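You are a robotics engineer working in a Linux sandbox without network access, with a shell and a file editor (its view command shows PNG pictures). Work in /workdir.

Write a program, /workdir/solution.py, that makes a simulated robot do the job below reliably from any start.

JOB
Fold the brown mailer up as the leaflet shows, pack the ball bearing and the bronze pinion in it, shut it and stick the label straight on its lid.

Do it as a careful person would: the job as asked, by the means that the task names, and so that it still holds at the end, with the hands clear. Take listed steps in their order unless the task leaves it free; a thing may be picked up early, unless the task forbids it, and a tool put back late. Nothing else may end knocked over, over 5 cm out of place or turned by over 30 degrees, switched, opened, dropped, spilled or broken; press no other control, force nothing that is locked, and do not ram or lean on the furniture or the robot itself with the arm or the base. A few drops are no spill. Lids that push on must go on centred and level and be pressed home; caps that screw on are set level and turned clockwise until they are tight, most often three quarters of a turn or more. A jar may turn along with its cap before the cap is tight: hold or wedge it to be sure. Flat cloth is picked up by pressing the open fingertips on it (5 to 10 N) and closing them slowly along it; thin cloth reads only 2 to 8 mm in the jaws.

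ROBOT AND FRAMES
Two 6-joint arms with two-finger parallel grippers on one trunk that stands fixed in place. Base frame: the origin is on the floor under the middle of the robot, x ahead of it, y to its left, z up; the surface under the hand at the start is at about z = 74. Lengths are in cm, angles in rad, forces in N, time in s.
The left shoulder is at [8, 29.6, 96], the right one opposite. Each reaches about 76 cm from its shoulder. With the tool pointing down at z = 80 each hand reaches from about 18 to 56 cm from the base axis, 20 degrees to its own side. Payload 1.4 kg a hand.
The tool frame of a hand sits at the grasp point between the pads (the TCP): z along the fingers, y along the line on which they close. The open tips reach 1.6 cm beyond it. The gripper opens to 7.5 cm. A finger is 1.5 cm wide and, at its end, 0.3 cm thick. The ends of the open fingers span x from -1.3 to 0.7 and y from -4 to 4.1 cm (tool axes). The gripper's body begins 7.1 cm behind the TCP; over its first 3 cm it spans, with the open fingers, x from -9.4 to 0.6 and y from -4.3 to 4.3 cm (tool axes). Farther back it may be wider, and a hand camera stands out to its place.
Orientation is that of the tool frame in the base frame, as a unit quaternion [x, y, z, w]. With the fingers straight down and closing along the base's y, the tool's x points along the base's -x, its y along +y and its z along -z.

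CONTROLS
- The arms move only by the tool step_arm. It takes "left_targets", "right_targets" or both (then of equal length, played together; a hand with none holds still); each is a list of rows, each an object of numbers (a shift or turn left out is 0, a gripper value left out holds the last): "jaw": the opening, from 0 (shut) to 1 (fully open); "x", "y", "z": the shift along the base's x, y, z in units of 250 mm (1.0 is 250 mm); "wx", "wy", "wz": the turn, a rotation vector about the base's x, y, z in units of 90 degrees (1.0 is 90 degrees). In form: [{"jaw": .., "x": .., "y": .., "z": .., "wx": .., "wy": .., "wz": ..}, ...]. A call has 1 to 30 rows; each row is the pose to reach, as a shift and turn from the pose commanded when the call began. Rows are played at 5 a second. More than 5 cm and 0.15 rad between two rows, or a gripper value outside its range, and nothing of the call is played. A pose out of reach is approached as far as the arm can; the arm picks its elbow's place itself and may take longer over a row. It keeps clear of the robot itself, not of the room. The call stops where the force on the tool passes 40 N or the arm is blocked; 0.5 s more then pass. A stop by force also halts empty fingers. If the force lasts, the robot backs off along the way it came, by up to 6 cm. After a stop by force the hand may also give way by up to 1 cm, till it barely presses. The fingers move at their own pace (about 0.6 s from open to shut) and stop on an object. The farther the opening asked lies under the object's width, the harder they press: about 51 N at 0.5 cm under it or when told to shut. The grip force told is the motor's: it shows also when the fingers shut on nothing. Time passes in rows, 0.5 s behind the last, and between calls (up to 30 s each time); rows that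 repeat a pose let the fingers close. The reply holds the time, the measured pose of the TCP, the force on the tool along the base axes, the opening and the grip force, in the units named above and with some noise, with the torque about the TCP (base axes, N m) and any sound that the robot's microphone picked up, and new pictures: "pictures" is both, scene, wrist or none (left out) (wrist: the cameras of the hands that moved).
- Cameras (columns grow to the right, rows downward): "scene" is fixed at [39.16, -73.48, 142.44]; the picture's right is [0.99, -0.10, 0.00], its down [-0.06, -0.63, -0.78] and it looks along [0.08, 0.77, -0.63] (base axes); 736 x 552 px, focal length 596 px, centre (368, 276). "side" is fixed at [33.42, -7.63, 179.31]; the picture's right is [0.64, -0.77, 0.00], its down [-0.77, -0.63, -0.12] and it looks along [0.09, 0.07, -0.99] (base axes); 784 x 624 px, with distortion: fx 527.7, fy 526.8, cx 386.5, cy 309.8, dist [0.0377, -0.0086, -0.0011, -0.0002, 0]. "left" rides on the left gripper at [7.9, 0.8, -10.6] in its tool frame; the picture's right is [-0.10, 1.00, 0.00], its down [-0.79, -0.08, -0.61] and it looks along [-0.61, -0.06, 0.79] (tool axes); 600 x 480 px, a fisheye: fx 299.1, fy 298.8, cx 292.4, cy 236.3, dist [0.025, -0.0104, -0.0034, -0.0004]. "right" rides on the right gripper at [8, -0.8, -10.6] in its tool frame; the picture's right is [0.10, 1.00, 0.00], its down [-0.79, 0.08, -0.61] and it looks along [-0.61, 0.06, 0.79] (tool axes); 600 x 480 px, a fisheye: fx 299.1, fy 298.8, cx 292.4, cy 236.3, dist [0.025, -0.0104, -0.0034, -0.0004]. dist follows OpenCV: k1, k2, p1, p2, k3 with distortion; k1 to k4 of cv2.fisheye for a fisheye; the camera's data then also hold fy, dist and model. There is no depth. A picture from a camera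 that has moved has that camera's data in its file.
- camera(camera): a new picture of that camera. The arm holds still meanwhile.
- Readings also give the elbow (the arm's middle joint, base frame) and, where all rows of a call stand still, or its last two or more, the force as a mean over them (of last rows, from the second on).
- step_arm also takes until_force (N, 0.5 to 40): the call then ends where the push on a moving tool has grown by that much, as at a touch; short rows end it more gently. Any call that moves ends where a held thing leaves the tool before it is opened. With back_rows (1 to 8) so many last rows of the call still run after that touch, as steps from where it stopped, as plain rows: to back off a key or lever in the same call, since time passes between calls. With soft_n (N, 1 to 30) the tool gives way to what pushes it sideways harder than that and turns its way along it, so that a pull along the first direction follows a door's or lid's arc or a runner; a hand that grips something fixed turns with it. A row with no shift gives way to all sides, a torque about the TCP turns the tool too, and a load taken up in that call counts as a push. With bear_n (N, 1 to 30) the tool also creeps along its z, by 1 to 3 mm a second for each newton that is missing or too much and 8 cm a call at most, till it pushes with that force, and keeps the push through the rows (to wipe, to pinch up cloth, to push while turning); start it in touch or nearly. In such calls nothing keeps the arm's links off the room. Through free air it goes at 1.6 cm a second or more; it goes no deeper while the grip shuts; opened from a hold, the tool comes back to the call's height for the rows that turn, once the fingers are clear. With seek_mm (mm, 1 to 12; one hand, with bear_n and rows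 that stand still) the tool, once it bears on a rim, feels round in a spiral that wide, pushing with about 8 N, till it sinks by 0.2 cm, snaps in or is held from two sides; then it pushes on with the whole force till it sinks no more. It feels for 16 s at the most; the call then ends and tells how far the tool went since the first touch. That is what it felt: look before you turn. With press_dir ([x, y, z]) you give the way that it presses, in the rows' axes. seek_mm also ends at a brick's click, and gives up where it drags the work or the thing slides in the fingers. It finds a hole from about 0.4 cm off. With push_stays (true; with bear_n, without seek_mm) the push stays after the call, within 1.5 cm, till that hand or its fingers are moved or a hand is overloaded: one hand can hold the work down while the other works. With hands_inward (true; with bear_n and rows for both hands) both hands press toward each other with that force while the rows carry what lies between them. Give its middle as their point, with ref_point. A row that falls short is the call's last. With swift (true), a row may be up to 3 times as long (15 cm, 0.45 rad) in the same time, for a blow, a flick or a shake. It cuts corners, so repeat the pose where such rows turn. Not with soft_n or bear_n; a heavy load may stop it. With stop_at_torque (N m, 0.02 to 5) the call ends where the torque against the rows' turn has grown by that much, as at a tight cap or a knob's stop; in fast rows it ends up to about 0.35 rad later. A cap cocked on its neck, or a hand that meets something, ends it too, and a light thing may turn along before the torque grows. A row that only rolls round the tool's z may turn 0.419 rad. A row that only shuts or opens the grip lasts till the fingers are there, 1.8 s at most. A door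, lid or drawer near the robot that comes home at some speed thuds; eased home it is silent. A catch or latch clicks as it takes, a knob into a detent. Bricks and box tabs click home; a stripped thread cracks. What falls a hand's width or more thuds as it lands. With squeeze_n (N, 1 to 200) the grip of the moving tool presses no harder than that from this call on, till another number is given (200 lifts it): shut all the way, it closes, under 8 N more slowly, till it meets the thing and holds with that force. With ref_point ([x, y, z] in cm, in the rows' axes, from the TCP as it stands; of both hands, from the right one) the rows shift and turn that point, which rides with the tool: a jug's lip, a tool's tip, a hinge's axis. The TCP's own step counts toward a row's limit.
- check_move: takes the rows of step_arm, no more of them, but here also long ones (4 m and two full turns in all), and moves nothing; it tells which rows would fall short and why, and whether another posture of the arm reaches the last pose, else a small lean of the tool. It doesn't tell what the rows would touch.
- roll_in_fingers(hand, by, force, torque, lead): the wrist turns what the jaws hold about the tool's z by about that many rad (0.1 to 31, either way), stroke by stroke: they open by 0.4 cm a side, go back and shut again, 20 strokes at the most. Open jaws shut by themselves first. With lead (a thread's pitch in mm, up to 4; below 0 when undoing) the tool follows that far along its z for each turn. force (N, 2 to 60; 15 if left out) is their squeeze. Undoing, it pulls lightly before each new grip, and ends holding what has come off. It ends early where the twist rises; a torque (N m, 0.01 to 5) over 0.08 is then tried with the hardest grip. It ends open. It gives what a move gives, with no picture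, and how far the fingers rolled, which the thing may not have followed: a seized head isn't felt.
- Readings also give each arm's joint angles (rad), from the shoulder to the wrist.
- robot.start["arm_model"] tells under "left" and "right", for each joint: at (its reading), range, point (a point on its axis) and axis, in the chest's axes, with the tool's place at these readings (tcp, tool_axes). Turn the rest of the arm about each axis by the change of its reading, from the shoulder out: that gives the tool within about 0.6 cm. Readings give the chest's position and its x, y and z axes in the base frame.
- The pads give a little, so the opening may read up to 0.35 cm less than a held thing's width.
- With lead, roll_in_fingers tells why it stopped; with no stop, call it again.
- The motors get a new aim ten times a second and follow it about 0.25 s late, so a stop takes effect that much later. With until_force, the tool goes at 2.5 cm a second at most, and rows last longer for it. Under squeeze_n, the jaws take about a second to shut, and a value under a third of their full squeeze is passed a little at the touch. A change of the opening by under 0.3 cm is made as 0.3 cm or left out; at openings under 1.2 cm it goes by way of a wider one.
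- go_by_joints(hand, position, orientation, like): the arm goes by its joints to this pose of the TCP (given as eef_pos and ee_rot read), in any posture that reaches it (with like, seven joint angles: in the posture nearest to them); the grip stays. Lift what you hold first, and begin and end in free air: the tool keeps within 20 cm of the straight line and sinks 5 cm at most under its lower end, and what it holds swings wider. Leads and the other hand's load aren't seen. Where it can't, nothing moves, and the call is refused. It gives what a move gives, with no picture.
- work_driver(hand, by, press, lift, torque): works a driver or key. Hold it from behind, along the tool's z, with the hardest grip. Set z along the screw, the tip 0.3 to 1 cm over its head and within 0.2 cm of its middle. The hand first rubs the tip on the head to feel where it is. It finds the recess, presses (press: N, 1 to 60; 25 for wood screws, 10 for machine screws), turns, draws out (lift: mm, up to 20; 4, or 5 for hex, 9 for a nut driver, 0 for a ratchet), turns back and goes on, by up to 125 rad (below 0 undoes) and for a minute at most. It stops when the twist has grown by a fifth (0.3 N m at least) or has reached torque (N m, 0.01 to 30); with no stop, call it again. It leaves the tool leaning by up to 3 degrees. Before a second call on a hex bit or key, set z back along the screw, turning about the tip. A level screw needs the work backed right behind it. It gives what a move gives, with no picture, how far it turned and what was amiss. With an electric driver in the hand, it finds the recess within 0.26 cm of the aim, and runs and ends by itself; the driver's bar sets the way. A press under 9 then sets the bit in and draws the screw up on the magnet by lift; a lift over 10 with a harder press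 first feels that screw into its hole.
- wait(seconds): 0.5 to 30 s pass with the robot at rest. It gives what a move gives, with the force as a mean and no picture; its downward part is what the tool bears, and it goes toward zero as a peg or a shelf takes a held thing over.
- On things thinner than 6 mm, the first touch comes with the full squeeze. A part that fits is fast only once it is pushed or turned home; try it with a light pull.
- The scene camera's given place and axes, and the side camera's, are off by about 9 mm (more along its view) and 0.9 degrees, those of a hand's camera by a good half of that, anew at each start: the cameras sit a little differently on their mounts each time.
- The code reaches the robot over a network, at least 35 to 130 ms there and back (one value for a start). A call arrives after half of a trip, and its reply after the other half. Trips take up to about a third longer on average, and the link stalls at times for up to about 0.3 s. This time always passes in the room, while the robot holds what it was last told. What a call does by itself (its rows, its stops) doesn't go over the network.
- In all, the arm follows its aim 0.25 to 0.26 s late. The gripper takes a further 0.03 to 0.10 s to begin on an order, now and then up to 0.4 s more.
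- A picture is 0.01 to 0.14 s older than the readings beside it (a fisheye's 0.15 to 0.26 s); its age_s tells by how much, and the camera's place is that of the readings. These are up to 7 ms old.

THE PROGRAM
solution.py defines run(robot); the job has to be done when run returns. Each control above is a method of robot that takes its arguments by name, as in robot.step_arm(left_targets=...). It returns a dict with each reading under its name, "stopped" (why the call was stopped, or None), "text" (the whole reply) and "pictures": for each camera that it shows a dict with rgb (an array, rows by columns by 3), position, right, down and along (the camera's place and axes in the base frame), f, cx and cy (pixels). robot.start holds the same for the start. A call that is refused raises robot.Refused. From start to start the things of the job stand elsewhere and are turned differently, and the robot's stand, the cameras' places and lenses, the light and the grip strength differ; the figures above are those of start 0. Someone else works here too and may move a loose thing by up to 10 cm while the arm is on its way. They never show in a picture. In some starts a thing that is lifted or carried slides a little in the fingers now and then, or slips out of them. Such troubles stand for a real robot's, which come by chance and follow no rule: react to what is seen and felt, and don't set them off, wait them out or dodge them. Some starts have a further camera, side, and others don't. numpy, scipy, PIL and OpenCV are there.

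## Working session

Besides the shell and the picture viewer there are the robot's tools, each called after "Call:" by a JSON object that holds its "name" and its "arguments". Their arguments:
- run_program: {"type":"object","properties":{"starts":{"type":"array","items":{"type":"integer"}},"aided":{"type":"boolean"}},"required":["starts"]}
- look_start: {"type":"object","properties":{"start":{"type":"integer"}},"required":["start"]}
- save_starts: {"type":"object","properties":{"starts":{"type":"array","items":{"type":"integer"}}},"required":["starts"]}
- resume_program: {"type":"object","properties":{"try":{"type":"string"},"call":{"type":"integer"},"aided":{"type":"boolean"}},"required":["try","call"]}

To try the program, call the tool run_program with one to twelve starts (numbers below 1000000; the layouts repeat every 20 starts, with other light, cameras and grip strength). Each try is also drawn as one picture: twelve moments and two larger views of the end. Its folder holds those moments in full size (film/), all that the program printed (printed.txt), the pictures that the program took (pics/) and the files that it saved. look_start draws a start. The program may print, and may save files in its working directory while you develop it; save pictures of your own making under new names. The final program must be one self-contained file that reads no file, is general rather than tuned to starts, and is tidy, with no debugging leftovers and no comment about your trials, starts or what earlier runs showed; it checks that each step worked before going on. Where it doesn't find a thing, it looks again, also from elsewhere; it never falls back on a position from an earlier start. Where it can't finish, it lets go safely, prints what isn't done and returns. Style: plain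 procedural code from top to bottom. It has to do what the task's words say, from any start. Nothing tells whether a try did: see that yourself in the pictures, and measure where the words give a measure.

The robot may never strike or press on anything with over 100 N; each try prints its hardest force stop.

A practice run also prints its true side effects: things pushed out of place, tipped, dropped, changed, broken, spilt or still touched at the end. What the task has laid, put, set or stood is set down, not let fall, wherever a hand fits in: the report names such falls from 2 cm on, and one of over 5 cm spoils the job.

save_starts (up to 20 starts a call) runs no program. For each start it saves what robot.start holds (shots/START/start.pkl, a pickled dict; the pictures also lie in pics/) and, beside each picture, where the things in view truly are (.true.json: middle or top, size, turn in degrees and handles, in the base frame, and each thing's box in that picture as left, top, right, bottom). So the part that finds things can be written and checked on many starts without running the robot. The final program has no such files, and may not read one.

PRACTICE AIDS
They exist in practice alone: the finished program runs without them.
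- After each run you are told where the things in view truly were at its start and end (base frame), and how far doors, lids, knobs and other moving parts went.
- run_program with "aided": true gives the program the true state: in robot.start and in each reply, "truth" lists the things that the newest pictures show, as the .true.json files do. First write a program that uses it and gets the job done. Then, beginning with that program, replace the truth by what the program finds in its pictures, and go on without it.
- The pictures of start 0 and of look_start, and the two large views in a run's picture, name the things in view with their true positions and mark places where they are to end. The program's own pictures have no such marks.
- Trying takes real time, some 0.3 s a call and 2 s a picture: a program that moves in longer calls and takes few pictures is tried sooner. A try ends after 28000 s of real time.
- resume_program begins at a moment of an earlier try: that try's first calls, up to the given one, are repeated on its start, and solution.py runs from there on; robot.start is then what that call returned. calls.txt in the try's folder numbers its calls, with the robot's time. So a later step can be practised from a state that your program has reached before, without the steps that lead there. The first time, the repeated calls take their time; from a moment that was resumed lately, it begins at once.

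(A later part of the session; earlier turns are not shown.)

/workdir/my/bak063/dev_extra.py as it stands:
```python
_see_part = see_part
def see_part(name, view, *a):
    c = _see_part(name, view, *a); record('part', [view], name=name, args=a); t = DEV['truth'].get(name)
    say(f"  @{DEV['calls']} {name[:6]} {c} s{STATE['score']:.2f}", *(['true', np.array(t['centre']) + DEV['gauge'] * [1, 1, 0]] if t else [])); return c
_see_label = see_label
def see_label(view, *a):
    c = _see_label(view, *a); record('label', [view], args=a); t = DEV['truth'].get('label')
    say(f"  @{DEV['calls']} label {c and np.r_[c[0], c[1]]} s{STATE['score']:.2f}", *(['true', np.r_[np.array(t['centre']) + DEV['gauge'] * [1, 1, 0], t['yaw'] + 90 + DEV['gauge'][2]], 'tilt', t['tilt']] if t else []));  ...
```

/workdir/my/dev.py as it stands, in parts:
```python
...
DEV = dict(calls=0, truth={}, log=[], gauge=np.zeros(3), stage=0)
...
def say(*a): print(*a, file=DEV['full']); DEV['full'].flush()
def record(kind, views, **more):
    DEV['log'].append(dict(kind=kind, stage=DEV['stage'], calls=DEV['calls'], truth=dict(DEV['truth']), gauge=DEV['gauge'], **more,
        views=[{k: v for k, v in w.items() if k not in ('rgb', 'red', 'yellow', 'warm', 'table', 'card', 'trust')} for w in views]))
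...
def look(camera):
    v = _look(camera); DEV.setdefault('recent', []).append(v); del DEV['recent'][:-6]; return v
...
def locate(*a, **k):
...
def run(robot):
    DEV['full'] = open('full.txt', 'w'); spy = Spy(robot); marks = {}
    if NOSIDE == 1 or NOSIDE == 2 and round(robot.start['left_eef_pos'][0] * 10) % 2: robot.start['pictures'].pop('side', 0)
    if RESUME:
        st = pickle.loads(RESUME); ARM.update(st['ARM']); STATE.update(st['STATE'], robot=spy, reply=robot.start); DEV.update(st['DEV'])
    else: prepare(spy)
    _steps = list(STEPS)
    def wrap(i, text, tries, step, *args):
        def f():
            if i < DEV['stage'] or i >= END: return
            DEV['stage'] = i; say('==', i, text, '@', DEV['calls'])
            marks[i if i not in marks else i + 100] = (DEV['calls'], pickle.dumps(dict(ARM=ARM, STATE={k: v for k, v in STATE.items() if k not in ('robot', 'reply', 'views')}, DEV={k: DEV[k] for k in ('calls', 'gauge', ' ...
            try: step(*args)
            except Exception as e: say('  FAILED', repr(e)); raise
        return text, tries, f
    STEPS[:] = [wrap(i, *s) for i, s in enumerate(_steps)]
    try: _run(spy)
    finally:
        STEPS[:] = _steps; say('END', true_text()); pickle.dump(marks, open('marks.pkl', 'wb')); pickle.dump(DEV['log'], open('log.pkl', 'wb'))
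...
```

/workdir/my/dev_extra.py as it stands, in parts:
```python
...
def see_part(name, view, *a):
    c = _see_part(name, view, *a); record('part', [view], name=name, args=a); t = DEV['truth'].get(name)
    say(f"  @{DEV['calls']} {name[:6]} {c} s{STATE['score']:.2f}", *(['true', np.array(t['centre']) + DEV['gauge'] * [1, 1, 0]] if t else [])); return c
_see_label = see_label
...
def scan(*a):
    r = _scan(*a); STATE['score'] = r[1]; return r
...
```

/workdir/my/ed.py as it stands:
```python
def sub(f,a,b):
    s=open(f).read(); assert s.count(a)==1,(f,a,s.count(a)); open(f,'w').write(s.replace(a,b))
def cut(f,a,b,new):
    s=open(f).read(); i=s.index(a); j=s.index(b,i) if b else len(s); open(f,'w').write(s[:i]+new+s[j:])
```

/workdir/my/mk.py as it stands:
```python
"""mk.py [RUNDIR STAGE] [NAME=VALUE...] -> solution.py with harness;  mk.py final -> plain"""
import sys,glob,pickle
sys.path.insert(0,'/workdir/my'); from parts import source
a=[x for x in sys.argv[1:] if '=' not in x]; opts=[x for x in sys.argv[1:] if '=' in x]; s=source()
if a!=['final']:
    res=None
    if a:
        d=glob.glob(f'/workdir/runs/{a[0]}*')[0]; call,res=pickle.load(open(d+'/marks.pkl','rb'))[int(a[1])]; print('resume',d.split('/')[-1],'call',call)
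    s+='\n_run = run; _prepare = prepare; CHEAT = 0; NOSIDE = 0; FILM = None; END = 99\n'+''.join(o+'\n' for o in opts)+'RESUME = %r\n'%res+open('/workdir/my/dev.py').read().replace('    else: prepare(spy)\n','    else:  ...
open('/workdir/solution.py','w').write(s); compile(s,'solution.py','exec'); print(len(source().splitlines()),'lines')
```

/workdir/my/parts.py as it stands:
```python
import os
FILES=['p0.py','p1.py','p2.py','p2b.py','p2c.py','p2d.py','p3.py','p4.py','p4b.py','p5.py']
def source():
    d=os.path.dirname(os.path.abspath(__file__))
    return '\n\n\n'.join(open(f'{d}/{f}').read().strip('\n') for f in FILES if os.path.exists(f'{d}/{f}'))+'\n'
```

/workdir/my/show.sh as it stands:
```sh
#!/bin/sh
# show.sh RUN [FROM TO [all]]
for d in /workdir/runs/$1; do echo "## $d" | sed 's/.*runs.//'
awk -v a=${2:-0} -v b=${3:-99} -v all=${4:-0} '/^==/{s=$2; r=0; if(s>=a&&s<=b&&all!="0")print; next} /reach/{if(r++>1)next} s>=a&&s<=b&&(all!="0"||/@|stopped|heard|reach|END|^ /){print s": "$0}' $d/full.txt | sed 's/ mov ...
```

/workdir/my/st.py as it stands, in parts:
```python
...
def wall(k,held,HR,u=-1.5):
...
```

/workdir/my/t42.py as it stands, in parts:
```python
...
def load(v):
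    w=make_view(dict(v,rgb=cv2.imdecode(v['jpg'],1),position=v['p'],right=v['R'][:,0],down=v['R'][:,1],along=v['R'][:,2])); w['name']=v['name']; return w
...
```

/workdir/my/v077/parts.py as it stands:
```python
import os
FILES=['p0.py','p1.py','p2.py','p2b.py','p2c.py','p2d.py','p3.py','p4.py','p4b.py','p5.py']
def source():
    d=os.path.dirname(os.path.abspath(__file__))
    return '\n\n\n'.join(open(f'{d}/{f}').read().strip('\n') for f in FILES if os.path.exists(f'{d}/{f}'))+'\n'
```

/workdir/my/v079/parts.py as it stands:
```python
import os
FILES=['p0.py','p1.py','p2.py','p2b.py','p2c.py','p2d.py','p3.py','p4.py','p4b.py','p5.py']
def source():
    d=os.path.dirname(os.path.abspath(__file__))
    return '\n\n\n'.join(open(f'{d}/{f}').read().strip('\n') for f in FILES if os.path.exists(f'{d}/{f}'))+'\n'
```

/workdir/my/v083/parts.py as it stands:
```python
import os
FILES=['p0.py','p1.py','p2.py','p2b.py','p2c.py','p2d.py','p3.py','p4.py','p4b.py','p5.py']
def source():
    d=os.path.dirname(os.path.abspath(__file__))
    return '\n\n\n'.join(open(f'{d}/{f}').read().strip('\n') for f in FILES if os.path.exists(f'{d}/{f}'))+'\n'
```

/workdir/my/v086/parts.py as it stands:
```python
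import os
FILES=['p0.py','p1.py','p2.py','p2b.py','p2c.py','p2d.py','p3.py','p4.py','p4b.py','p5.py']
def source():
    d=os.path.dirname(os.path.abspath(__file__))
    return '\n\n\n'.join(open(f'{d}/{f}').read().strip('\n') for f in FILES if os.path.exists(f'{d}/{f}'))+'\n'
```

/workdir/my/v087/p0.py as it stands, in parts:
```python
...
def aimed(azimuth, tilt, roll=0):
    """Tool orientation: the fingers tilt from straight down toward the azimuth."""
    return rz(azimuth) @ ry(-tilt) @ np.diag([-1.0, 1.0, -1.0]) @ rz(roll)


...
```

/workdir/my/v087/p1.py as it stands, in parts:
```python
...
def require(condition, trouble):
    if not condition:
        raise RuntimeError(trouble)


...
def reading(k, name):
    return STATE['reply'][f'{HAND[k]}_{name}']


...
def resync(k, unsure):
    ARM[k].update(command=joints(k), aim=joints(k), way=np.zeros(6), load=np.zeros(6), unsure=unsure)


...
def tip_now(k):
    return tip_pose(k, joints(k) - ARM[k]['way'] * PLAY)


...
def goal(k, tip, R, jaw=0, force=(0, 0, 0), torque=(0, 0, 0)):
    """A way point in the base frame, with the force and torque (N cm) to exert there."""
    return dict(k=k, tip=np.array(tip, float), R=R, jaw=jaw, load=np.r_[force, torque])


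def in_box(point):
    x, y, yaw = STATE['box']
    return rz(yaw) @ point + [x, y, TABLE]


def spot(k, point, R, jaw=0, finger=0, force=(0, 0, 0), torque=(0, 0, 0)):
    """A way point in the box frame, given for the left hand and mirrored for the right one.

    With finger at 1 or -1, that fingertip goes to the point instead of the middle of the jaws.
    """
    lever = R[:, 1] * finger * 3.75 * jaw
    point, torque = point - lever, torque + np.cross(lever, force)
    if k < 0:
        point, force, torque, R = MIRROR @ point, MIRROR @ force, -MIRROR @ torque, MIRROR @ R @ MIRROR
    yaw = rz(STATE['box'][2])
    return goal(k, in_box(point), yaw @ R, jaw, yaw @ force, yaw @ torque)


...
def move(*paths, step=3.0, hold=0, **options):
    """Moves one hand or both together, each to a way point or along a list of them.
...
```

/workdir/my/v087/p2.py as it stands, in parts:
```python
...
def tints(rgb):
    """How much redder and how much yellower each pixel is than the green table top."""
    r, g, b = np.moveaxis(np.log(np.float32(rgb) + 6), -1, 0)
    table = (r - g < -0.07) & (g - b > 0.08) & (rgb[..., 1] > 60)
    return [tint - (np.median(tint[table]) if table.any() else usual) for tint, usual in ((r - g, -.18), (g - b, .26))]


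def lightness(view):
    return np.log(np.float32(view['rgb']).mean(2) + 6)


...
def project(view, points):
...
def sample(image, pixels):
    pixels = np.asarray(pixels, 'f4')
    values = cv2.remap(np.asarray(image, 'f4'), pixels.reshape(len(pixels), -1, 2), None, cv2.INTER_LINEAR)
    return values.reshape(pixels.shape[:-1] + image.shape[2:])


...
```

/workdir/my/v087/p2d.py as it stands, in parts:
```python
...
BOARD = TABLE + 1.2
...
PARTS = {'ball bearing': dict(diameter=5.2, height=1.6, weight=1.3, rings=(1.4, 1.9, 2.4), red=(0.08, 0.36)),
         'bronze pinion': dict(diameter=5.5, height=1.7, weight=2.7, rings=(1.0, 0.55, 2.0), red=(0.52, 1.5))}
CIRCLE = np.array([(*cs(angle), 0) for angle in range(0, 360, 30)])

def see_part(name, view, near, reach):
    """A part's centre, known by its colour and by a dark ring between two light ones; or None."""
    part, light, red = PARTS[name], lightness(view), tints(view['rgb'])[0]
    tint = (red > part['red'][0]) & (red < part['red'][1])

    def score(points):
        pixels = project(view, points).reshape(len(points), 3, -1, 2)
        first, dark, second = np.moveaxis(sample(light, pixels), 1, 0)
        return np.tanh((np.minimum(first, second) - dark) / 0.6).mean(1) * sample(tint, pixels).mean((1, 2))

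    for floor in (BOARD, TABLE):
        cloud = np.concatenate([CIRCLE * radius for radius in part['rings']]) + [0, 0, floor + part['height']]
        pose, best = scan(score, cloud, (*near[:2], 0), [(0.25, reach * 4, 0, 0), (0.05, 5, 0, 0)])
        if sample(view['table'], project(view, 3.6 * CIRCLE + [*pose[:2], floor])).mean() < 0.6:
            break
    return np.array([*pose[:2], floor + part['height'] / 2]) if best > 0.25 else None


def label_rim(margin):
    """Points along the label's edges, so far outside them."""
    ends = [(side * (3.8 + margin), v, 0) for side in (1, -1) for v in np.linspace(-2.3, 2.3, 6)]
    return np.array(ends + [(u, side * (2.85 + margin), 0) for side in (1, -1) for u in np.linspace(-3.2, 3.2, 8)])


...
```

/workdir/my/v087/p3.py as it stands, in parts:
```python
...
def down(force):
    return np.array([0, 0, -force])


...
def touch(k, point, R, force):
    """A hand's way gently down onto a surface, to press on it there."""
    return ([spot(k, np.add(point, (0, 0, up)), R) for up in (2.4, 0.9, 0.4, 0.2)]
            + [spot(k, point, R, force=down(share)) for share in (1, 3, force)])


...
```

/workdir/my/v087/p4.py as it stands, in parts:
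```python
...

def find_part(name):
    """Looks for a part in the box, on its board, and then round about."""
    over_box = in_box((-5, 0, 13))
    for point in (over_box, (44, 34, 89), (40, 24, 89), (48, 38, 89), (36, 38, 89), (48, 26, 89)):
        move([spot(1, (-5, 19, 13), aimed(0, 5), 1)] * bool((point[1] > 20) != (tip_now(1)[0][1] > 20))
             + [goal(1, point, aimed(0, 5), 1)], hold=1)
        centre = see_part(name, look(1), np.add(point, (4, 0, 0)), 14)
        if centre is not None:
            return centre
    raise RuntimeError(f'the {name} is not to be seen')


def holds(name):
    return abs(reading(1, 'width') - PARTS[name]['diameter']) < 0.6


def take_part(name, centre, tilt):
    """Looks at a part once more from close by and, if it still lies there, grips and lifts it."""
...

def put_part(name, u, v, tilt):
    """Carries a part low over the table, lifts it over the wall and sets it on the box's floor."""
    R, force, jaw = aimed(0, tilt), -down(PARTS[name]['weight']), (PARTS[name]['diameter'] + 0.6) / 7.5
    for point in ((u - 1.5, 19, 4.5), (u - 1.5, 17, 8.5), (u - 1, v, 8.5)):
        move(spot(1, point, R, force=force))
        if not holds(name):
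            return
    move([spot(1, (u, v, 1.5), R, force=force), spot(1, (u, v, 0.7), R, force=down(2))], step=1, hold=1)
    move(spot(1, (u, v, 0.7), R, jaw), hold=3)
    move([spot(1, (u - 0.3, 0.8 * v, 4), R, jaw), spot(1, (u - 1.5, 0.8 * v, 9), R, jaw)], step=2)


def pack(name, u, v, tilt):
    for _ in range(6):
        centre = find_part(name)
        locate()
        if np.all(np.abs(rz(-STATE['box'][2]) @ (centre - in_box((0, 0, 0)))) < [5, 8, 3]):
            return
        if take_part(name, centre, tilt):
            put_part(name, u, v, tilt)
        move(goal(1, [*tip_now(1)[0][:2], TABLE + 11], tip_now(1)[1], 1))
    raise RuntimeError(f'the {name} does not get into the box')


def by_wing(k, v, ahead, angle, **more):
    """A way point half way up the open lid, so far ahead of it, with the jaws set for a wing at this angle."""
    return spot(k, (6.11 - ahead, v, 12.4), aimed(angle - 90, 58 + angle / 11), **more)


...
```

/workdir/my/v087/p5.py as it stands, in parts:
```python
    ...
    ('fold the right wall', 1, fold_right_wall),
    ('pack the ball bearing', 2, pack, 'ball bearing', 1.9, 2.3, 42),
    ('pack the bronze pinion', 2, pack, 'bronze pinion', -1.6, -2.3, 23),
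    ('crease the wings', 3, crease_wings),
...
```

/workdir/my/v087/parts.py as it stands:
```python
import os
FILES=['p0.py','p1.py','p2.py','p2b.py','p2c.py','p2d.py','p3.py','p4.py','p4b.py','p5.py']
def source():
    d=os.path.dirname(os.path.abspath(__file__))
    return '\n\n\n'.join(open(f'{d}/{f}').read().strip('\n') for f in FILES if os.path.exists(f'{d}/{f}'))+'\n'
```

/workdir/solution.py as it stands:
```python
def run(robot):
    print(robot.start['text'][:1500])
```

View /workdir/my/a.png

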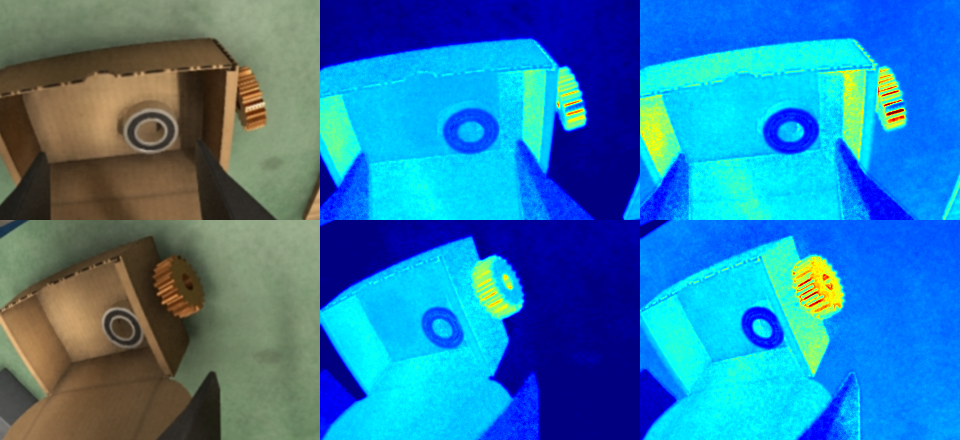

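```bash
cd /workdir/my; cat > e7.py <<'E'
from ed import *
cut('p2d.py','def see_part(','def label_rim','''def tinted(name, view):
    red, (low, high) = tints(view['rgb'])[0], PARTS[name]['red']
    return (red > low) & (red < high)


def see_part(name, view, near, reach):
    """The centre of a part that lies flat, known by its colour and a dark ring between two light ones; or None."""
    part, light, tint = PARTS[name], lightness(view), tinted(name, view)

    def score(points):
        pixels = project(view, points).reshape(len(points), 3, -1, 2)
        first, dark, second = np.moveaxis(sample(light, pixels), 1, 0)
        return np.tanh((np.minimum(first, second) - dark) / 0.6).mean(1) * sample(tint, pixels).mean((1, 2))

    for floor in (BOARD, TABLE):
        cloud = np.concatenate([CIRCLE * radius for radius in part['rings']]) + [0, 0, floor + part['height']]
        pose, best = scan(score, cloud, (*near[:2], 0), [(0.25, reach * 4, 0, 0), (0.05, 5, 0, 0)])
        green = sample(view['table'], project(view, 3.6 * CIRCLE + [*pose[:2], floor])).mean()
        if green < 0.6 and np.linalg.norm(pose[:2] - STATE['box'][:2]) > 16:
            break
    return np.array([*pose[:2], floor + part['height'] / 2]) if best > 0.25 else None


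def see_standing(name, views, near):
    """Where several views agree that a part stands on its rim, and the heading of its axis; or None."""
    def score(points):
        return np.mean([sample(tint, project(view, points)).mean(1) for view, tint in zip(views, masks)], 0)

    masks = [tinted(name, view) for view in views]
    rings = [CIRCLE[:, ::-1] * radius + [side, 0, TABLE + 2.7] for radius in (1.6, 2.5) for side in (-0.8, 0.8)]
    pose, best = scan(score, np.concatenate(rings), (*near[:2], 90), [(0.5, 15, 15, 6), (0.15, 3, 4, 3)])
    return pose if best > 0.55 else None


''')
sub('p1.py','''def spot(k,''','''def from_box(point):
    return rz(-STATE['box'][2]) @ (point - in_box((0, 0, 0)))


def spot(k,''')
cut('p4.py','def find_part(','def holds(','''def peering(v):
    return spot(1, (-5, v, 13), aimed(0, 5), 1)


def reaching(u):
    """The tilt at which the hand fits between the front wall and the open lid, to reach the floor at u."""
    return np.interp(u, [-1.6, 1.9], [23, 42])


def find_part(name):
    """Looks for a part in the box, on its board, and then round about; returns its centre or None."""
    around = (44, 34, 89), (40, 22, 89), (48, 38, 89), (36, 38, 89), (48, 26, 89)
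    for point in [peering(0)] + [goal(1, tip, aimed(0, 5), 1) for tip in around] + [peering(10)]:
        move([peering(19)] * bool((point['tip'][1] > 20) != (tip_now(1)[0][1] > 20)) + [point], hold=1)
        centre = see_part(name, look(1), point['tip'] + [4, 0, 0], 14)
        if centre is not None:
            break
    return centre


def drag_part(top, end):
    """The shut left fingers press on a fallen part's top and draw it to another place of the box frame."""
    def at(point, force=(0, 0, 0)):
        return spot(1, point, aimed(0, reaching(point[0])), force=force)

    end, clear = np.array([*end[:2], top[2]]), np.array([-1.5, 0, 10 - top[2]])
    force = 4 * (end - top) / np.linalg.norm(end - top) + down(6)
    move([dict(at(top), tip=in_box(top + clear))] + touch(1, top, aimed(0, reaching(top[0])), 6), hold=1)
    move([at(top, force), at(end, force)], step=0.5, hold=1)
    move([at(end), dict(at(end), tip=in_box(end + clear))])


def tip_over(name):
    """Looks for a fallen part that stands on its rim near the left wall, and tips it away from that wall."""
    views = []
    for v in (2, 10, 18):
        move(peering(v), hold=1)
        views.append(look(1))
    pose = see_standing(name, views, in_box((-1.5, 10, 0)))
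    require(pose is not None, f'the {name} is not to be seen')
    top, axis = from_box([*pose[:2], TABLE + PARTS[name]['diameter']]), rz(pose[2] - STATE['box'][2])[:, 0]
    drag_part(top, top + 3 * axis * np.copysign(1, axis[1] * (top[1] - 9)))


''')
cut('p4.py','def pack(','def by_wing','''def pack(name, u, v):
    """Goes on till the part is seen at its place in the box, wherever it falls on the way."""
    for tolerance in np.linspace(2, 4, 10):
        centre = find_part(name)
        locate()
        if centre is None:
            tip_over(name)
            continue
        top = from_box(centre) + [0, 0, PARTS[name]['height'] / 2]
        if np.linalg.norm(top[:2] - (u, v)) < tolerance:
            return
        if np.all(np.abs(top[:2]) < [5, 8]):
            drag_part(top, (u, v))
        elif np.all(np.abs(top[:2]) < [10, 14.5]):
            drag_part(top, (top[0], 17))
        elif take_part(name, centre, reaching(u)):
            put_part(name, u, v, reaching(u))
        move(goal(1, [*tip_now(1)[0][:2], TABLE + 11], tip_now(1)[1], 1))
    raise RuntimeError(f'the {name} does not get into the box')


''')
sub('p4.py','def put_part(name, u, v, tilt):','def put_part(name, u, v):')
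sub('p4.py','R, force, jaw = aimed(0, tilt), -down','R, force, jaw = aimed(0, reaching(u)), -down')
sub('p4.py','put_part(name, u, v, reaching(u))','put_part(name, u, v)')
sub('p5.py',', 1.9, 2.3, 42)',', 1.9, 2.3)')
sub('p5.py',', -1.6, -2.3, 23)',', -1.6, -2.3)')
sub('mk.py',"END = 99\\n'","END = 99; DROPS = []; SYNC = 0\\n'")
open('dev_extra.py','a').write('''_put_part = put_part
def put_part(name, u, v):
    at = DROPS.pop(0) if DROPS else None
    if at is None: return _put_part(name, u, v)
    R, force = aimed(0, reaching(u)), -down(PARTS[name]['weight']); say('  RELEASE at', at)
    move([spot(1, p, R, force=force) for p in ((u - 1.5, 19, 4.5), (u - 1.5, 17, 8.5), (u - 1.3, at + 1, 8.5))] + [spot(1, (u - 1.3, at - d, 8.5), R, 1) for d in (0, 2)], step=2, hold=3)
_see_standing = see_standing
def see_standing(name, views, *a):
    c = _see_standing(name, views, *a); record('standing', views, name=name, args=a); t = DEV['truth'].get(name)
    say(f"  @{DEV['calls']} STANDING {name[:6]} {c} s{STATE['score']:.2f}", *(['true', np.array(t['centre']) + DEV['gauge'] * [1, 1, 0], t['tilt']] if t else [])); return c
_drag_part = drag_part
def drag_part(top, end): say('  DRAG', top, np.array(end)); _drag_part(top, end)
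''')
sub('dev.py',"DEV.update(st['DEV'])\n","DEV.update(st['DEV']); [resync(k, True) for k in HAND if SYNC]\n")
sub('dev_extra.py',"""{c} s{STATE['score']:.2f}", *(['true', np.array(t['centre']) + DEV['gauge'] * [1, 1, 0]] if t""","""{c} s{STATE['score']:.2f}", *(['true', np.array(t['centre']) + DEV['gauge'] * [1, 1, 0], t['tilt']] if t""")
E
python3 e7.py; python3 mk.py 088_ 11 END=12 SYNC=1
```

```text
resume 088_start33306 call 329
1484 lines
```

Call:
{"name": "resume_program", "arguments": {"try": "087_start33306", "call": 345, "aided": true}}

```text
start 33306: the program ran to its end; ended at 477 s after 6 calls; force stops 0; side effects: rp pinion was dropped, not set down; bronze pinion was let fall 6 cm into its place; picture: runs/090_start33306/film.png
truly, at the start (base frame, cm): brown mailer middle [45.4, 4.3, 74.1], turned -113.0 degrees; ball bearing middle [46.0, 34.4, 76.0], turned -86.0 degrees; brown mailer inside top [45.8, 4.2, 74.3], turned -113.0 degrees; bronze pinion middle [55.9, 35.1, 76.0], turned -86.0 degrees; label middle [48.5, -27.5, 81.5], turned -68.0 degrees; brown mailer right front ear middle [32.7, -2.9, 74.1], turned to -0.0 degrees (shut 90.0, open 0.0); brown mailer left front ear middle [41.9, 18.5, 74.1], turned to -0.0 degrees (shut 90.0, open 0.0); brown mailer right wall top middle [39.2, -10.2, 74.1], turned to 0.0 degrees (shut 90.0, open 0.0); brown mailer right inner wall middle [37.9, -13.2, 74.1], turned to 0.0 degrees (shut 90.0, open 0.0); brown mailer right outer wall middle [40.5, -7.1, 74.1], turned to -0.0 degrees (shut 90.0, open 0.0); parts board middle [50.9, 34.7, 74.6], turned -86.0 degrees; brown mailer front wall middle [37.2, 7.9, 74.1], turned to 0.0 degrees (shut 90.0, open 0.0);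 brown mailer left inner wall middle [53.0, 21.9, 74.1], turned to 0.0 degrees (shut 90.0, open 0.0); brown mailer left wall top middle [51.7, 18.8, 74.1], turned to 0.0 degrees (shut 90.0, open 0.0); brown mailer left outer wall middle [50.3, 15.7, 74.1], turned to -0.0 degrees (shut 90.0, open 0.0); brown mailer right back ear middle [48.9, -9.8, 74.1], turned to 0.0 degrees (shut 90.0, open 0.0)
truly, at the end (base frame, cm): brown mailer middle [40.9, 3.7, 74.1], turned -90.0 degrees; ball bearing middle [42.9, 6.6, 75.1], turned -94.0 degrees; brown mailer inside top [41.3, 3.7, 74.3], turned -90.0 degrees; bronze pinion middle [38.4, 1.5, 75.1], turned -93.0 degrees; label middle [48.5, -27.5, 81.5], turned -68.0 degrees; brown mailer lid middle [46.9, 3.8, 86.0], turned to 0.5 degrees (shut 90.0, open 0.0); brown mailer tuck flap middle [46.9, 3.8, 94.4], turned to 0.0 degrees (shut 90.0, open 0.0); brown mailer front wall middle [34.9, 3.7, 77.2], turned to 89.2 degrees (shut 90.0, open 0.0); brown mailer right wall top middle [40.9, -5.3, 80.3], turned to 89.8 degrees (shut 90.0, open 0.0); brown mailer left wall top middle [40.9, 12.8, 80.3], turned to 90.2 degrees (shut 90.0, open 0.0); brown mailer right lid wing middle [46.9, -6.7, 86.1], turned to 0.1 degrees (shut 90.0, open 0.0); brown mailer left lid wing middle [46.9, 14.2, 86.1], turned to 0.0 degrees (shut 90.0, open 0.0); brown mailer right inner wall middle [40.9, -4.9, 77.3], turned to 89.5 degrees (shut 90.0, open 0.0); brown mailer left inner wall middle [40.9, 12.4, 77.2], turned to 89.1 degrees (shut 90.0, open 0.0); brown mailer right outer wall middle [40.9, -5.6, 77.2], turned to 89.5 degrees (shut 90.0, open 0.0); brown mailer back wall middle [46.8, 3.8, 77.2], turned to 89.2 degrees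 (shut 90.0, open 0.0)
truly, parts that move: brown mailer right front ear turns from 90 (shut) to 0 (open) degrees: -0 at the start, -0 to -0 on the way, -0 at the end; brown mailer left front ear turns from 90 (shut) to 0 (open) degrees: -0 at the start, -0 to 89.5 on the way, 89.5 at the end; brown mailer right wall top turns from 90 (shut) to 0 (open) degrees: 0 at the start, 0 to 89.8 on the way, 89.8 at the end; brown mailer right inner wall turns from 90 (shut) to 0 (open) degrees: 0 at the start, 0 to 89.5 on the way, 89.5 at the end; brown mailer right outer wall turns from 90 (shut) to 0 (open) degrees: -0 at the start, -0 to 89.5 on the way, 89.5 at the end; brown mailer front wall turns from 90 (shut) to 0 (open) degrees: 0 at the start, 0 to 89.2 on the way, 89.2 at the end; brown mailer left inner wall turns from 90 (shut) to 0 (open) degrees: 0 at the start, 0 to 89.1 on the way, 89.1 at the end; brown mailer left wall top turns from 90 (shut) to 0 (open) degrees: 0 at the start, 0 to 90.2 on the way, 90.2 at the end
```

```bash
cd /workdir/my; sh show.sh '090_*' 10 11
```

```text
090_start33306
11: @331 bronze [38.4 1.3 74.8] s0.63 true [38.3 1.2 75.1] 0
11: @335 box [40.8 3.5 -0.5] n426 ERR [0. 0.1 0.3] [40.8 3.4 -0.9] t0 rfe=90 lfe=90 rwt=90 riw=90 row=90 FR=89 liw=89 lwt=90 low=90 rbe=90 BA=89 lbe=90 | 
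11: END [40.8 3.4 -0.9] t0 
```

```bash
cd /workdir/my; python3 - <<'E'
from ed import *
sub('p4.py','''        if not holds(name):
            return
''','''        if reading(1, 'width') < 1:
            return
''')
E
python3 mk.py 088_ 11 END=12 SYNC=1
```

```text
resume 088_start33306 call 329
1484 lines
```

Call:
{"name": "resume_program", "arguments": {"try": "087_start33306", "call": 345}}

```text
start 33306: the program ran to its end; ended at 477 s after 6 calls; force stops 0; side effects: rp pinion was dropped, not set down; bronze pinion was let fall 6 cm into its place; picture: runs/091_start33306/film.png
truly, at the start (base frame, cm): brown mailer middle [45.4, 4.3, 74.1], turned -113.0 degrees; ball bearing middle [46.0, 34.4, 76.0], turned -86.0 degrees; brown mailer inside top [45.8, 4.2, 74.3], turned -113.0 degrees; bronze pinion middle [55.9, 35.1, 76.0], turned -86.0 degrees; label middle [48.5, -27.5, 81.5], turned -68.0 degrees; brown mailer right front ear middle [32.7, -2.9, 74.1], turned to -0.0 degrees (shut 90.0, open 0.0); brown mailer left front ear middle [41.9, 18.5, 74.1], turned to -0.0 degrees (shut 90.0, open 0.0); brown mailer right wall top middle [39.2, -10.2, 74.1], turned to 0.0 degrees (shut 90.0, open 0.0); brown mailer right inner wall middle [37.9, -13.2, 74.1], turned to 0.0 degrees (shut 90.0, open 0.0); brown mailer right outer wall middle [40.5, -7.1, 74.1], turned to -0.0 degrees (shut 90.0, open 0.0); parts board middle [50.9, 34.7, 74.6], turned -86.0 degrees; brown mailer front wall middle [37.2, 7.9, 74.1], turned to 0.0 degrees (shut 90.0, open 0.0); brown mailer left inner wall middle [53.0, 21.9, 74.1], turned to 0.0 degrees (shut 90.0, open 0.0); brown mailer left wall top middle [51.7, 18.8, 74.1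], turned to 0.0 degrees (shut 90.0, open 0.0); brown mailer left outer wall middle [50.3, 15.7, 74.1], turned to -0.0 degrees (shut 90.0, open 0.0); brown mailer right back ear middle [48.9, -9.8, 74.1], turned to 0.0 degrees (shut 90.0, open 0.0)
truly, at the end (base frame, cm): brown mailer middle [40.9, 3.7, 74.1], turned -90.0 degrees; ball bearing middle [42.9, 6.6, 75.1], turned -94.0 degrees; brown mailer inside top [41.3, 3.7, 74.3], turned -90.0 degrees; bronze pinion middle [38.4, 1.5, 75.1], turned -93.0 degrees; label middle [48.5, -27.5, 81.5], turned -68.0 degrees; brown mailer lid middle [46.9, 3.8, 86.0], turned to 0.5 degrees (shut 90.0, open 0.0); brown mailer tuck flap middle [46.9, 3.8, 94.4], turned to 0.0 degrees (shut 90.0, open 0.0); brown mailer front wall middle [34.9, 3.7, 77.2], turned to 89.2 degrees (shut 90.0, open 0.0); brown mailer right wall top middle [40.9, -5.3, 80.3], turned to 89.8 degrees (shut 90.0, open 0.0); brown mailer left wall top middle [40.9, 12.8, 80.3], turned to 90.2 degrees (shut 90.0, open 0.0); brown mailer right lid wing middle [46.9, -6.7, 86.1], turned to 0.1 degrees (shut 90.0, open 0.0); brown mailer left lid wing middle [46.9, 14.2, 86.1], turned to 0.0 degrees (shut 90.0, open 0.0); brown mailer right inner wall middle [40.9, -4.9, 77.3], turned to 89.5 degrees (shut 90.0, open 0.0); brown mailer left inner wall middle [40.9, 12.4, 77.2], turned to 89.1 degrees (shut 90.0, open 0.0); brown mailer right outer wall middle [40.9, -5.6, 77.2], turned to 89.5 degrees (shut 90.0, open 0.0); brown mailer back wall middle [46.8, 3.8, 77.2], turned to 89.2 degrees (shut 90.0, open 0.0)
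truly, parts that move: brown mailer right front ear turns from 90 (shut) to 0 (open) degrees: -0 at the start, -0 to -0 on the way, -0 at the end; brown mailer left front ear turns from 90 (shut) to 0 (open) degrees: -0 at the start, -0 to 89.5 on the way, 89.5 at the end; brown mailer right wall top turns from 90 (shut) to 0 (open) degrees: 0 at the start, 0 to 89.8 on the way, 89.8 at the end; brown mailer right inner wall turns from 90 (shut) to 0 (open) degrees: 0 at the start, 0 to 89.5 on the way, 89.5 at the end; brown mailer right outer wall turns from 90 (shut) to 0 (open) degrees: -0 at the start, -0 to 89.5 on the way, 89.5 at the end; brown mailer front wall turns from 90 (shut) to 0 (open) degrees: 0 at the start, 0 to 89.2 on the way, 89.2 at the end; brown mailer left inner wall turns from 90 (shut) to 0 (open) degrees: 0 at the start, 0 to 89.1 on the way, 89.1 at the end; brown mailer left wall top turns from 90 (shut) to 0 (open) degrees: 0 at the start, 0 to 90.2 on the way, 90.2 at the end
```

```bash
cd /workdir/my; sh show.sh '091_*' 10 11
```

```text
091_start33306
11: @331 bronze [38.4 1.2 74.8] s0.58 true [55.8 34.8 76. ] 0
11: @335 box [40.8 3.5 -0.5] n418 ERR [-0.1 -0. 0.4] [40.9 3.5 -0.9] t0 rfe=90 lfe=90 rwt=90 riw=90 row=90 FR=89 liw=89 lwt=90 low=90 rbe=90 BA=89 lbe=90 | 
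11: END [40.9 3.5 -0.9] t0 
```

```bash
cd /workdir/my; python3 mk.py 088_ 11 END=12 'DROPS=[13,12.2,11.6,11,10.4,7.5]'
```

```text
resume 088_start33306 call 329
1484 lines
```

Call:
{"name": "resume_program", "arguments": {"try": "088_start33306", "call": 329, "aided": true}}

```text
start 33306: the program ran to its end; ended at 668 s after 190 calls; force stops 0; side effects: none; picture: runs/092_start33306/film.png
truly, at the start (base frame, cm): brown mailer middle [45.4, 4.3, 74.1], turned -113.0 degrees; ball bearing middle [46.0, 34.4, 76.0], turned -86.0 degrees; brown mailer inside top [45.8, 4.2, 74.3], turned -113.0 degrees; bronze pinion middle [55.9, 35.1, 76.0], turned -86.0 degrees; label middle [48.5, -27.5, 81.5], turned -68.0 degrees; brown mailer right front ear middle [32.7, -2.9, 74.1], turned to -0.0 degrees (shut 90.0, open 0.0); brown mailer left front ear middle [41.9, 18.5, 74.1], turned to -0.0 degrees (shut 90.0, open 0.0); brown mailer right wall top middle [39.2, -10.2, 74.1], turned to 0.0 degrees (shut 90.0, open 0.0); brown mailer right inner wall middle [37.9, -13.2, 74.1], turned to 0.0 degrees (shut 90.0, open 0.0); brown mailer right outer wall middle [40.5, -7.1, 74.1], turned to -0.0 degrees (shut 90.0, open 0.0); parts board middle [50.9, 34.7, 74.6], turned -86.0 degrees; brown mailer front wall middle [37.2, 7.9, 74.1], turned to 0.0 degrees (shut 90.0, open 0.0); brown mailer left inner wall middle [53.0, 21.9, 74.1], turned to 0.0 degrees (shut 90.0, open 0.0); brown mailer left wall top middle [51.7, 18.8, 74.1], turned to 0.0 degrees (shut 90.0, open 0.0); brown mailer left outer wall middle [50.3, 15.7, 74.1], turned to -0.0 degrees (shut 90.0, open 0.0); brown mailer right back ear middle [48.9, -9.8, 74.1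], turned to 0.0 degrees (shut 90.0, open 0.0)
truly, at the end (base frame, cm): brown mailer middle [41.0, 3.4, 74.1], turned -90.0 degrees; ball bearing middle [43.1, 6.6, 75.1], turned -94.0 degrees; brown mailer inside top [41.4, 3.4, 74.3], turned -90.0 degrees; bronze pinion middle [39.5, 1.9, 75.1], turned -55.0 degrees; label middle [48.5, -27.5, 81.5], turned -68.0 degrees; brown mailer lid middle [47.0, 3.4, 86.0], turned to 0.5 degrees (shut 90.0, open 0.0); brown mailer front wall middle [35.1, 3.4, 77.2], turned to 89.3 degrees (shut 90.0, open 0.0); brown mailer tuck flap middle [47.0, 3.4, 94.4], turned to 0.0 degrees (shut 90.0, open 0.0); brown mailer left wall top middle [40.9, 12.4, 80.3], turned to 90.2 degrees (shut 90.0, open 0.0); brown mailer right wall top middle [41.1, -5.6, 80.3], turned to 89.7 degrees (shut 90.0, open 0.0); brown mailer left inner wall middle [40.9, 12.0, 77.2], turned to 89.2 degrees (shut 90.0, open 0.0); brown mailer left lid wing middle [46.9, 13.9, 86.1], turned to 0.0 degrees (shut 90.0, open 0.0); brown mailer right inner wall middle [41.1, -5.2, 77.3], turned to 89.6 degrees (shut 90.0, open 0.0); brown mailer left outer wall middle [40.9, 12.8, 77.2], turned to 89.5 degrees (shut 90.0, open 0.0); brown mailer right lid wing middle [47.1, -7.0, 86.1], turned to 0.1 degrees (shut 90.0, open 0.0); brown mailer right outer wall middle [41.1, -6.0, 77.2], turned to 89.5 degrees (shut 90.0, open 0.0)
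truly, parts that move: brown mailer right front ear turns from 90 (shut) to 0 (open) degrees: -0 at the start, -78.1 to 162.7 on the way, 89.5 at the end; brown mailer left front ear turns from 90 (shut) to 0 (open) degrees: -0 at the start, -78.1 to 162.4 on the way, 89.5 at the end; brown mailer right wall top turns from 90 (shut) to 0 (open) degrees: 0 at the start, -0.2 to 99.4 on the way, 89.7 at the end; brown mailer right inner wall turns from 90 (shut) to 0 (open) degrees: 0 at the start, 0 to 106.7 on the way, 89.6 at the end; brown mailer right outer wall turns from 90 (shut) to 0 (open) degrees: -0 at the start, -0.2 to 90.4 on the way, 89.5 at the end; brown mailer front wall turns from 90 (shut) to 0 (open) degrees: 0 at the start, -0.1 to 161.2 on the way, 89.3 at the end; brown mailer left inner wall turns from 90 (shut) to 0 (open) degrees: 0 at the start, 0 to 108.2 on the way, 89.2 at the end; brown mailer left wall top turns from 90 (shut) to 0 (open) degrees: 0 at the start, 0 to 98.7 on the way, 90.2 at the end
Could not pack the bronze pinion: the bronze pinion does not get into the box.
```

```bash
cd /workdir/my; cat > sp.sh <<'E'
grep -E "RELEASE|DRAG|STANDING|FAILED|==|stopped|reach|@.* (bronze|ball b) \[" /workdir/runs/$1/full.txt | sed 's/  */ /g; s/; the commanded.*//' | cut -c1-130
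E
sh sp.sh '092_*'
```

```text
== 11 pack the bronze pinion @ 329
 @333 bronze [56. 34.6 76. ] s0.94 true [55.8 34.8 76. ] 0
 @339 bronze [56.1 34.6 76. ] s0.89 true [55.8 34.8 76. ] 0
 RELEASE at 13
 @346 bronze [38.4 17.9 74.8] s0.64 true [38.3 17.9 74.8] 0
 DRAG [-2.7 14.3 1.7] [-2.7 17. ]
 @358 bronze [37.6 21.6 74.8] s0.26 true [37.4 21.2 74.8] 0
 @364 bronze [37.3 21.4 74.8] s0.95 true [37.4 21.2 74.8] 0
 RELEASE at 12.2
 @371 bronze [38.9 16.8 74.8] s0.60 true [38.8 16.8 74.8] 0
 DRAG [-2.2 13.2 1.7] [-2.2 17. ]
 @383 bronze [37.8 21.2 74.8] s0.34 true [37.9 21. 74.8] 0
 @389 bronze [37.8 21.2 74.8] s0.96 true [37.9 21. 74.8] 0
 RELEASE at 11.6
 @396 bronze [39.1 16.5 74.8] s0.39 true [38.9 16.5 74.8] 0
 DRAG [-2. 12.9 1.7] [-2. 17.]
 @408 bronze [38. 21.5 74.8] s0.47 true [38. 21.4 74.8] 0
 @414 bronze [37.9 21.6 74.8] s0.95 true [38. 21.4 74.8] 0
 RELEASE at 11
 @421 bronze [39.4 15.7 74.8] s0.58 true [39.5 15.6 74.8] 0
 DRAG [-1.6 12.4 1.7] [-1.6 17. ]
 @435 bronze [39.6 19.1 74.8] s0.36 true [39.4 18.9 74.8] 0
 @441 bronze [39.4 19.2 74.8] s0.93 true [39.4 18.9 74.8] 0
 RELEASE at 10.4
 @454 bronze [38.6 25. 74.8] s0.32 true [38.5 24.6 74.8] 180
 @460 bronze [38.4 24.9 74.8] s0.97 true [38.5 24.6 74.8] 180
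 RELEASE at 7.5
 FAILED RuntimeError('the bronze pinion does not get into the box')
== 11 pack the bronze pinion @ 473
 @483 bronze [37.5 25.8 74.8] s0.28 true [38.4 22.7 74.8] 0
 @489 bronze [35.4 24.1 74.8] s0.28 true [38.4 22.7 74.8] 0
 @497 bronze [38.6 23.3 74.8] s0.27 true [38.5 23.1 74.8] 0
 @503 bronze [38.5 23.4 74.8] s0.96 true [38.5 23.1 74.8] 0
 @515 bronze [39.5 1.6 74.8] s0.66 true [39.4 1.6 75.1] 0
```

```bash
cd /workdir/my; grep -A48 "@460" ../runs/092*/full.txt | grep -v "^sf" | cut -c1-110 | head -24; cat > t48.py <<'E'
import sys,pickle,glob,numpy as np,cv2
from PIL import Image
L=pickle.load(open(glob.glob('/workdir/runs/'+sys.argv[1])[0]+'/log.pkl','rb'))
ims=[]
for c in map(int,sys.argv[2:]):
    for r in L:
        if r['calls']==c and r['kind'] in('part','standing'):
            ims+=[cv2.imdecode(v['jpg'],1)[:320,60:540] for v in r['views']]
while len(ims)%3: ims.append(ims[0]*0)
Image.fromarray(np.vstack([np.hstack(ims[i:i+3]) for i in range(0,len(ims),3)])).save('a.png')
E
python3 t48.py '092_*' 483 489 497
```

```text
  @460 bronze [38.4 24.9 74.8] s0.97 true [38.5 24.6 74.8] 180
461 l F[0 0 2] w7.45 g0
462 l F[0 0 2] w5.38 g52
463 l F[ 0  0 -3] w5.38 g53
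  RELEASE at 7.5
464 l F[-1  1  0] w7.49 g0
465 l F[ 0  1 -3] w7.49 g0
  FAILED RuntimeError('the bronze pinion does not get into the box')
466 l F[-2  2 -1] w7.49 g0
467 l F[-2 -1 -1] w7.49 g0
468 r F[1 1 0] w7.49 g0
469 r F[-3  0 -2] w7.49 g0
  @473 box [40.8  3.1 -0.2] moved [-0.  -0.1  0. ] n550 ERR [-0.1  0.1  0.7] [40.9  3.1 -0.9] t0  | 
== 11 pack the bronze pinion @ 473
474 l F[-2  2 -1] w7.49 g0
  @475 bronze None s0.14 true [38.4 22.7 74.8] 0
476 l F[-4  0  0] w7.49 g0
  @477 bronze None s0.25 true [38.4 22.7 74.8] 0
478 l F[2 0 0] w7.49 g0
  @479 bronze None s0.22 true [38.4 22.7 74.8] 0
480 l F[-5 -2 -1] w7.49 g0
  @481 bronze None s0.19 true [38.4 22.7 74.8] 0
482 l F[4 0 1] w7.49 g0
  @483 bronze [37.5 25.8 74.8] s0.28 true [38.4 22.7 74.8] 0
```

View /workdir/my/a.png

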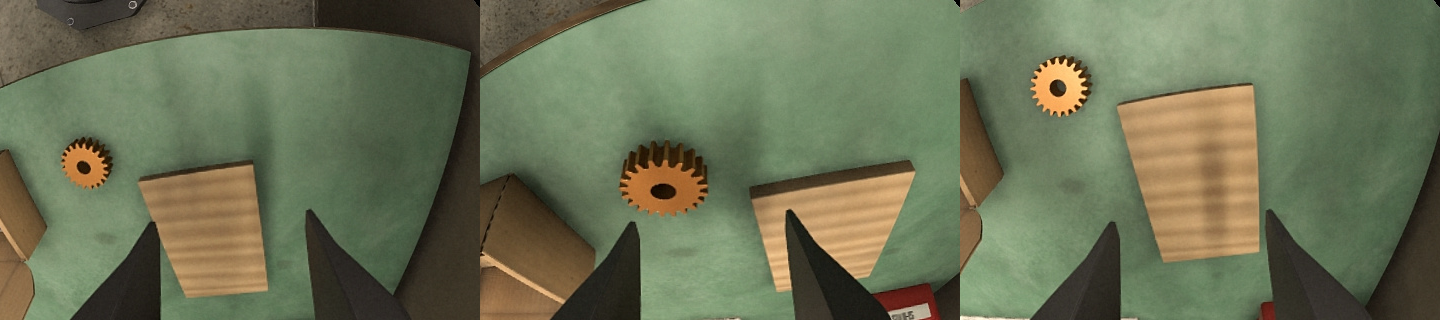

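```bash
cd /workdir/my; cat > t49.py <<'E'
import sys,pickle,glob,numpy as np,cv2
from parts import source
exec(source())
from multiprocessing import Pool
def variants(name,view):
    part=PARTS[name]; light=lightness(view); red=tints(view['rgb'])[0]; lo,hi=part['red']
    t0=(red>lo)&(red<hi); t1=(red>lo*np.where(view['rgb'][...,0]>245,.6,1))&(red<hi)
    def mk(tint,mode):
        def score(points):
            pixels=project(view,points).reshape(len(points),3,-1,2)
            a,d,b=np.moveaxis(sample(light,pixels),1,0); c=np.tanh((np.minimum(a,b)-d)/.6); t=sample(tint,pixels)
            return c.mean(1)*t.mean((1,2)) if mode==0 else c.mean(1)*t[:,::2].mean((1,2)) if mode==1 else c.mean(1)*t[:,::2].min(1).mean(1)
        return score
    return [mk(t0,0),mk(t1,1),mk(t1,2)]
def one(f):
    out=[]
    for r in pickle.load(open(f,'rb')):
        if r['kind']!='part' or r['name'] not in r['truth']: continue
        v=dict(r['views'][0]); v['rgb']=cv2.GaussianBlur(cv2.imdecode(v['jpg'],1),(0,0),.8); name=r['name']; part=PARTS[name]
        t=np.array(r['truth'][name]['centre'])+r['gauge']*[1,1,0]; near,reach=r['args'][:2]
        cloud=np.concatenate([CIRCLE*x for x in part['rings']])+[0,0,BOARD+part['height']]
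        row=[]
        for s in variants(name,v):
            p,b=scan(s,cloud,(*near[:2],0),[(.25,reach*4,0,0),(.05,5,0,0)]); row+=[b,np.linalg.norm(p[:2]-t[:2])<1.8]
        out.append((name[:3],reach,np.abs(t[:2]-near[:2]).max()<reach-1,t[2]>75.5,f.split('/')[-2],r['calls'],*row))
    return out
if __name__=='__main__':
    fs=[f for f in glob.glob('/workdir/runs/*/log.pkl') if int(f.split('/')[-2][:3])>=77 and f.split('/')[-2][:3]!='091']
    O=sum(Pool(3).map(one,fs),[]); print(len(O))
    for n in('bal','bro'):
        for i in range(3):
            for tag,sel in(('close',lambda o:o[1]<5),('board',lambda o:o[1]>5 and o[3]),('low',lambda o:o[1]>5 and not o[3])):
                S=[o for o in O if o[0]==n and sel(o)]
                print(n,i,tag,len(S),'true',np.round(sorted(o[6+2*i] for o in S if o[7+2*i] and o[2])[:5],2),'false',np.round(sorted(o[6+2*i] for o in S if not o[7+2*i])[-4:],2),'missed',sum(o[2] and not o[7+2*i] for o in S))
E
python3 t49.py
```

```text
223
bal 0 close 23 true [0.86 0.87 0.88 0.88 0.89] false [] missed 0
bal 0 board 46 true [0.94 0.94 0.94 0.94 0.95] false [0.11 0.11 0.12 0.15] missed 0
bal 0 low 23 true [0.85 0.86 0.86 0.86 0.86] false [] missed 0
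bal 1 close 23 true [0.86 0.87 0.88 0.88 0.89] false [] missed 0
bal 1 board 46 true [0.94 0.94 0.94 0.94 0.95] false [0.11 0.11 0.11 0.15] missed 0
bal 1 low 23 true [0.85 0.86 0.86 0.86 0.86] false [] missed 0
bal 2 close 23 true [0.86 0.87 0.88 0.88 0.89] false [] missed 0
bal 2 board 46 true [0.94 0.94 0.94 0.94 0.95] false [0.09 0.09 0.1  0.13] missed 0
bal 2 low 23 true [0.85 0.86 0.86 0.86 0.86] false [] missed 0
bro 0 close 32 true [0.81 0.84 0.85 0.85 0.85] false [] missed 0
bro 0 board 50 true [0.8  0.87 0.88 0.9  0.91] false [0.16 0.16 0.16 0.18] missed 0
bro 0 low 49 true [0.1  0.16 0.22 0.23 0.24] false [0.15 0.21 0.21 0.22] missed 0
bro 1 close 32 true [0.79 0.81 0.83 0.83 0.83] false [0.88] missed 0
bro 1 board 50 true [0.85 0.87 0.88 0.9  0.91] false [0.12 0.13 0.13 0.15] missed 0
bro 1 low 49 true [0.4  0.45 0.63 0.66 0.67] false [0.16 0.19 0.2  0.21] missed 0
bro 2 close 32 true [0.72 0.73 0.75 0.75 0.78] false [0.83] missed 0
bro 2 board 50 true [0.85 0.87 0.88 0.9  0.91] false [0.09 0.09 0.1  0.14] missed 0
bro 2 low 49 true [0.22 0.23 0.47 0.54 0.55] false [0.13 0.14 0.16 0.17] missed 0
```

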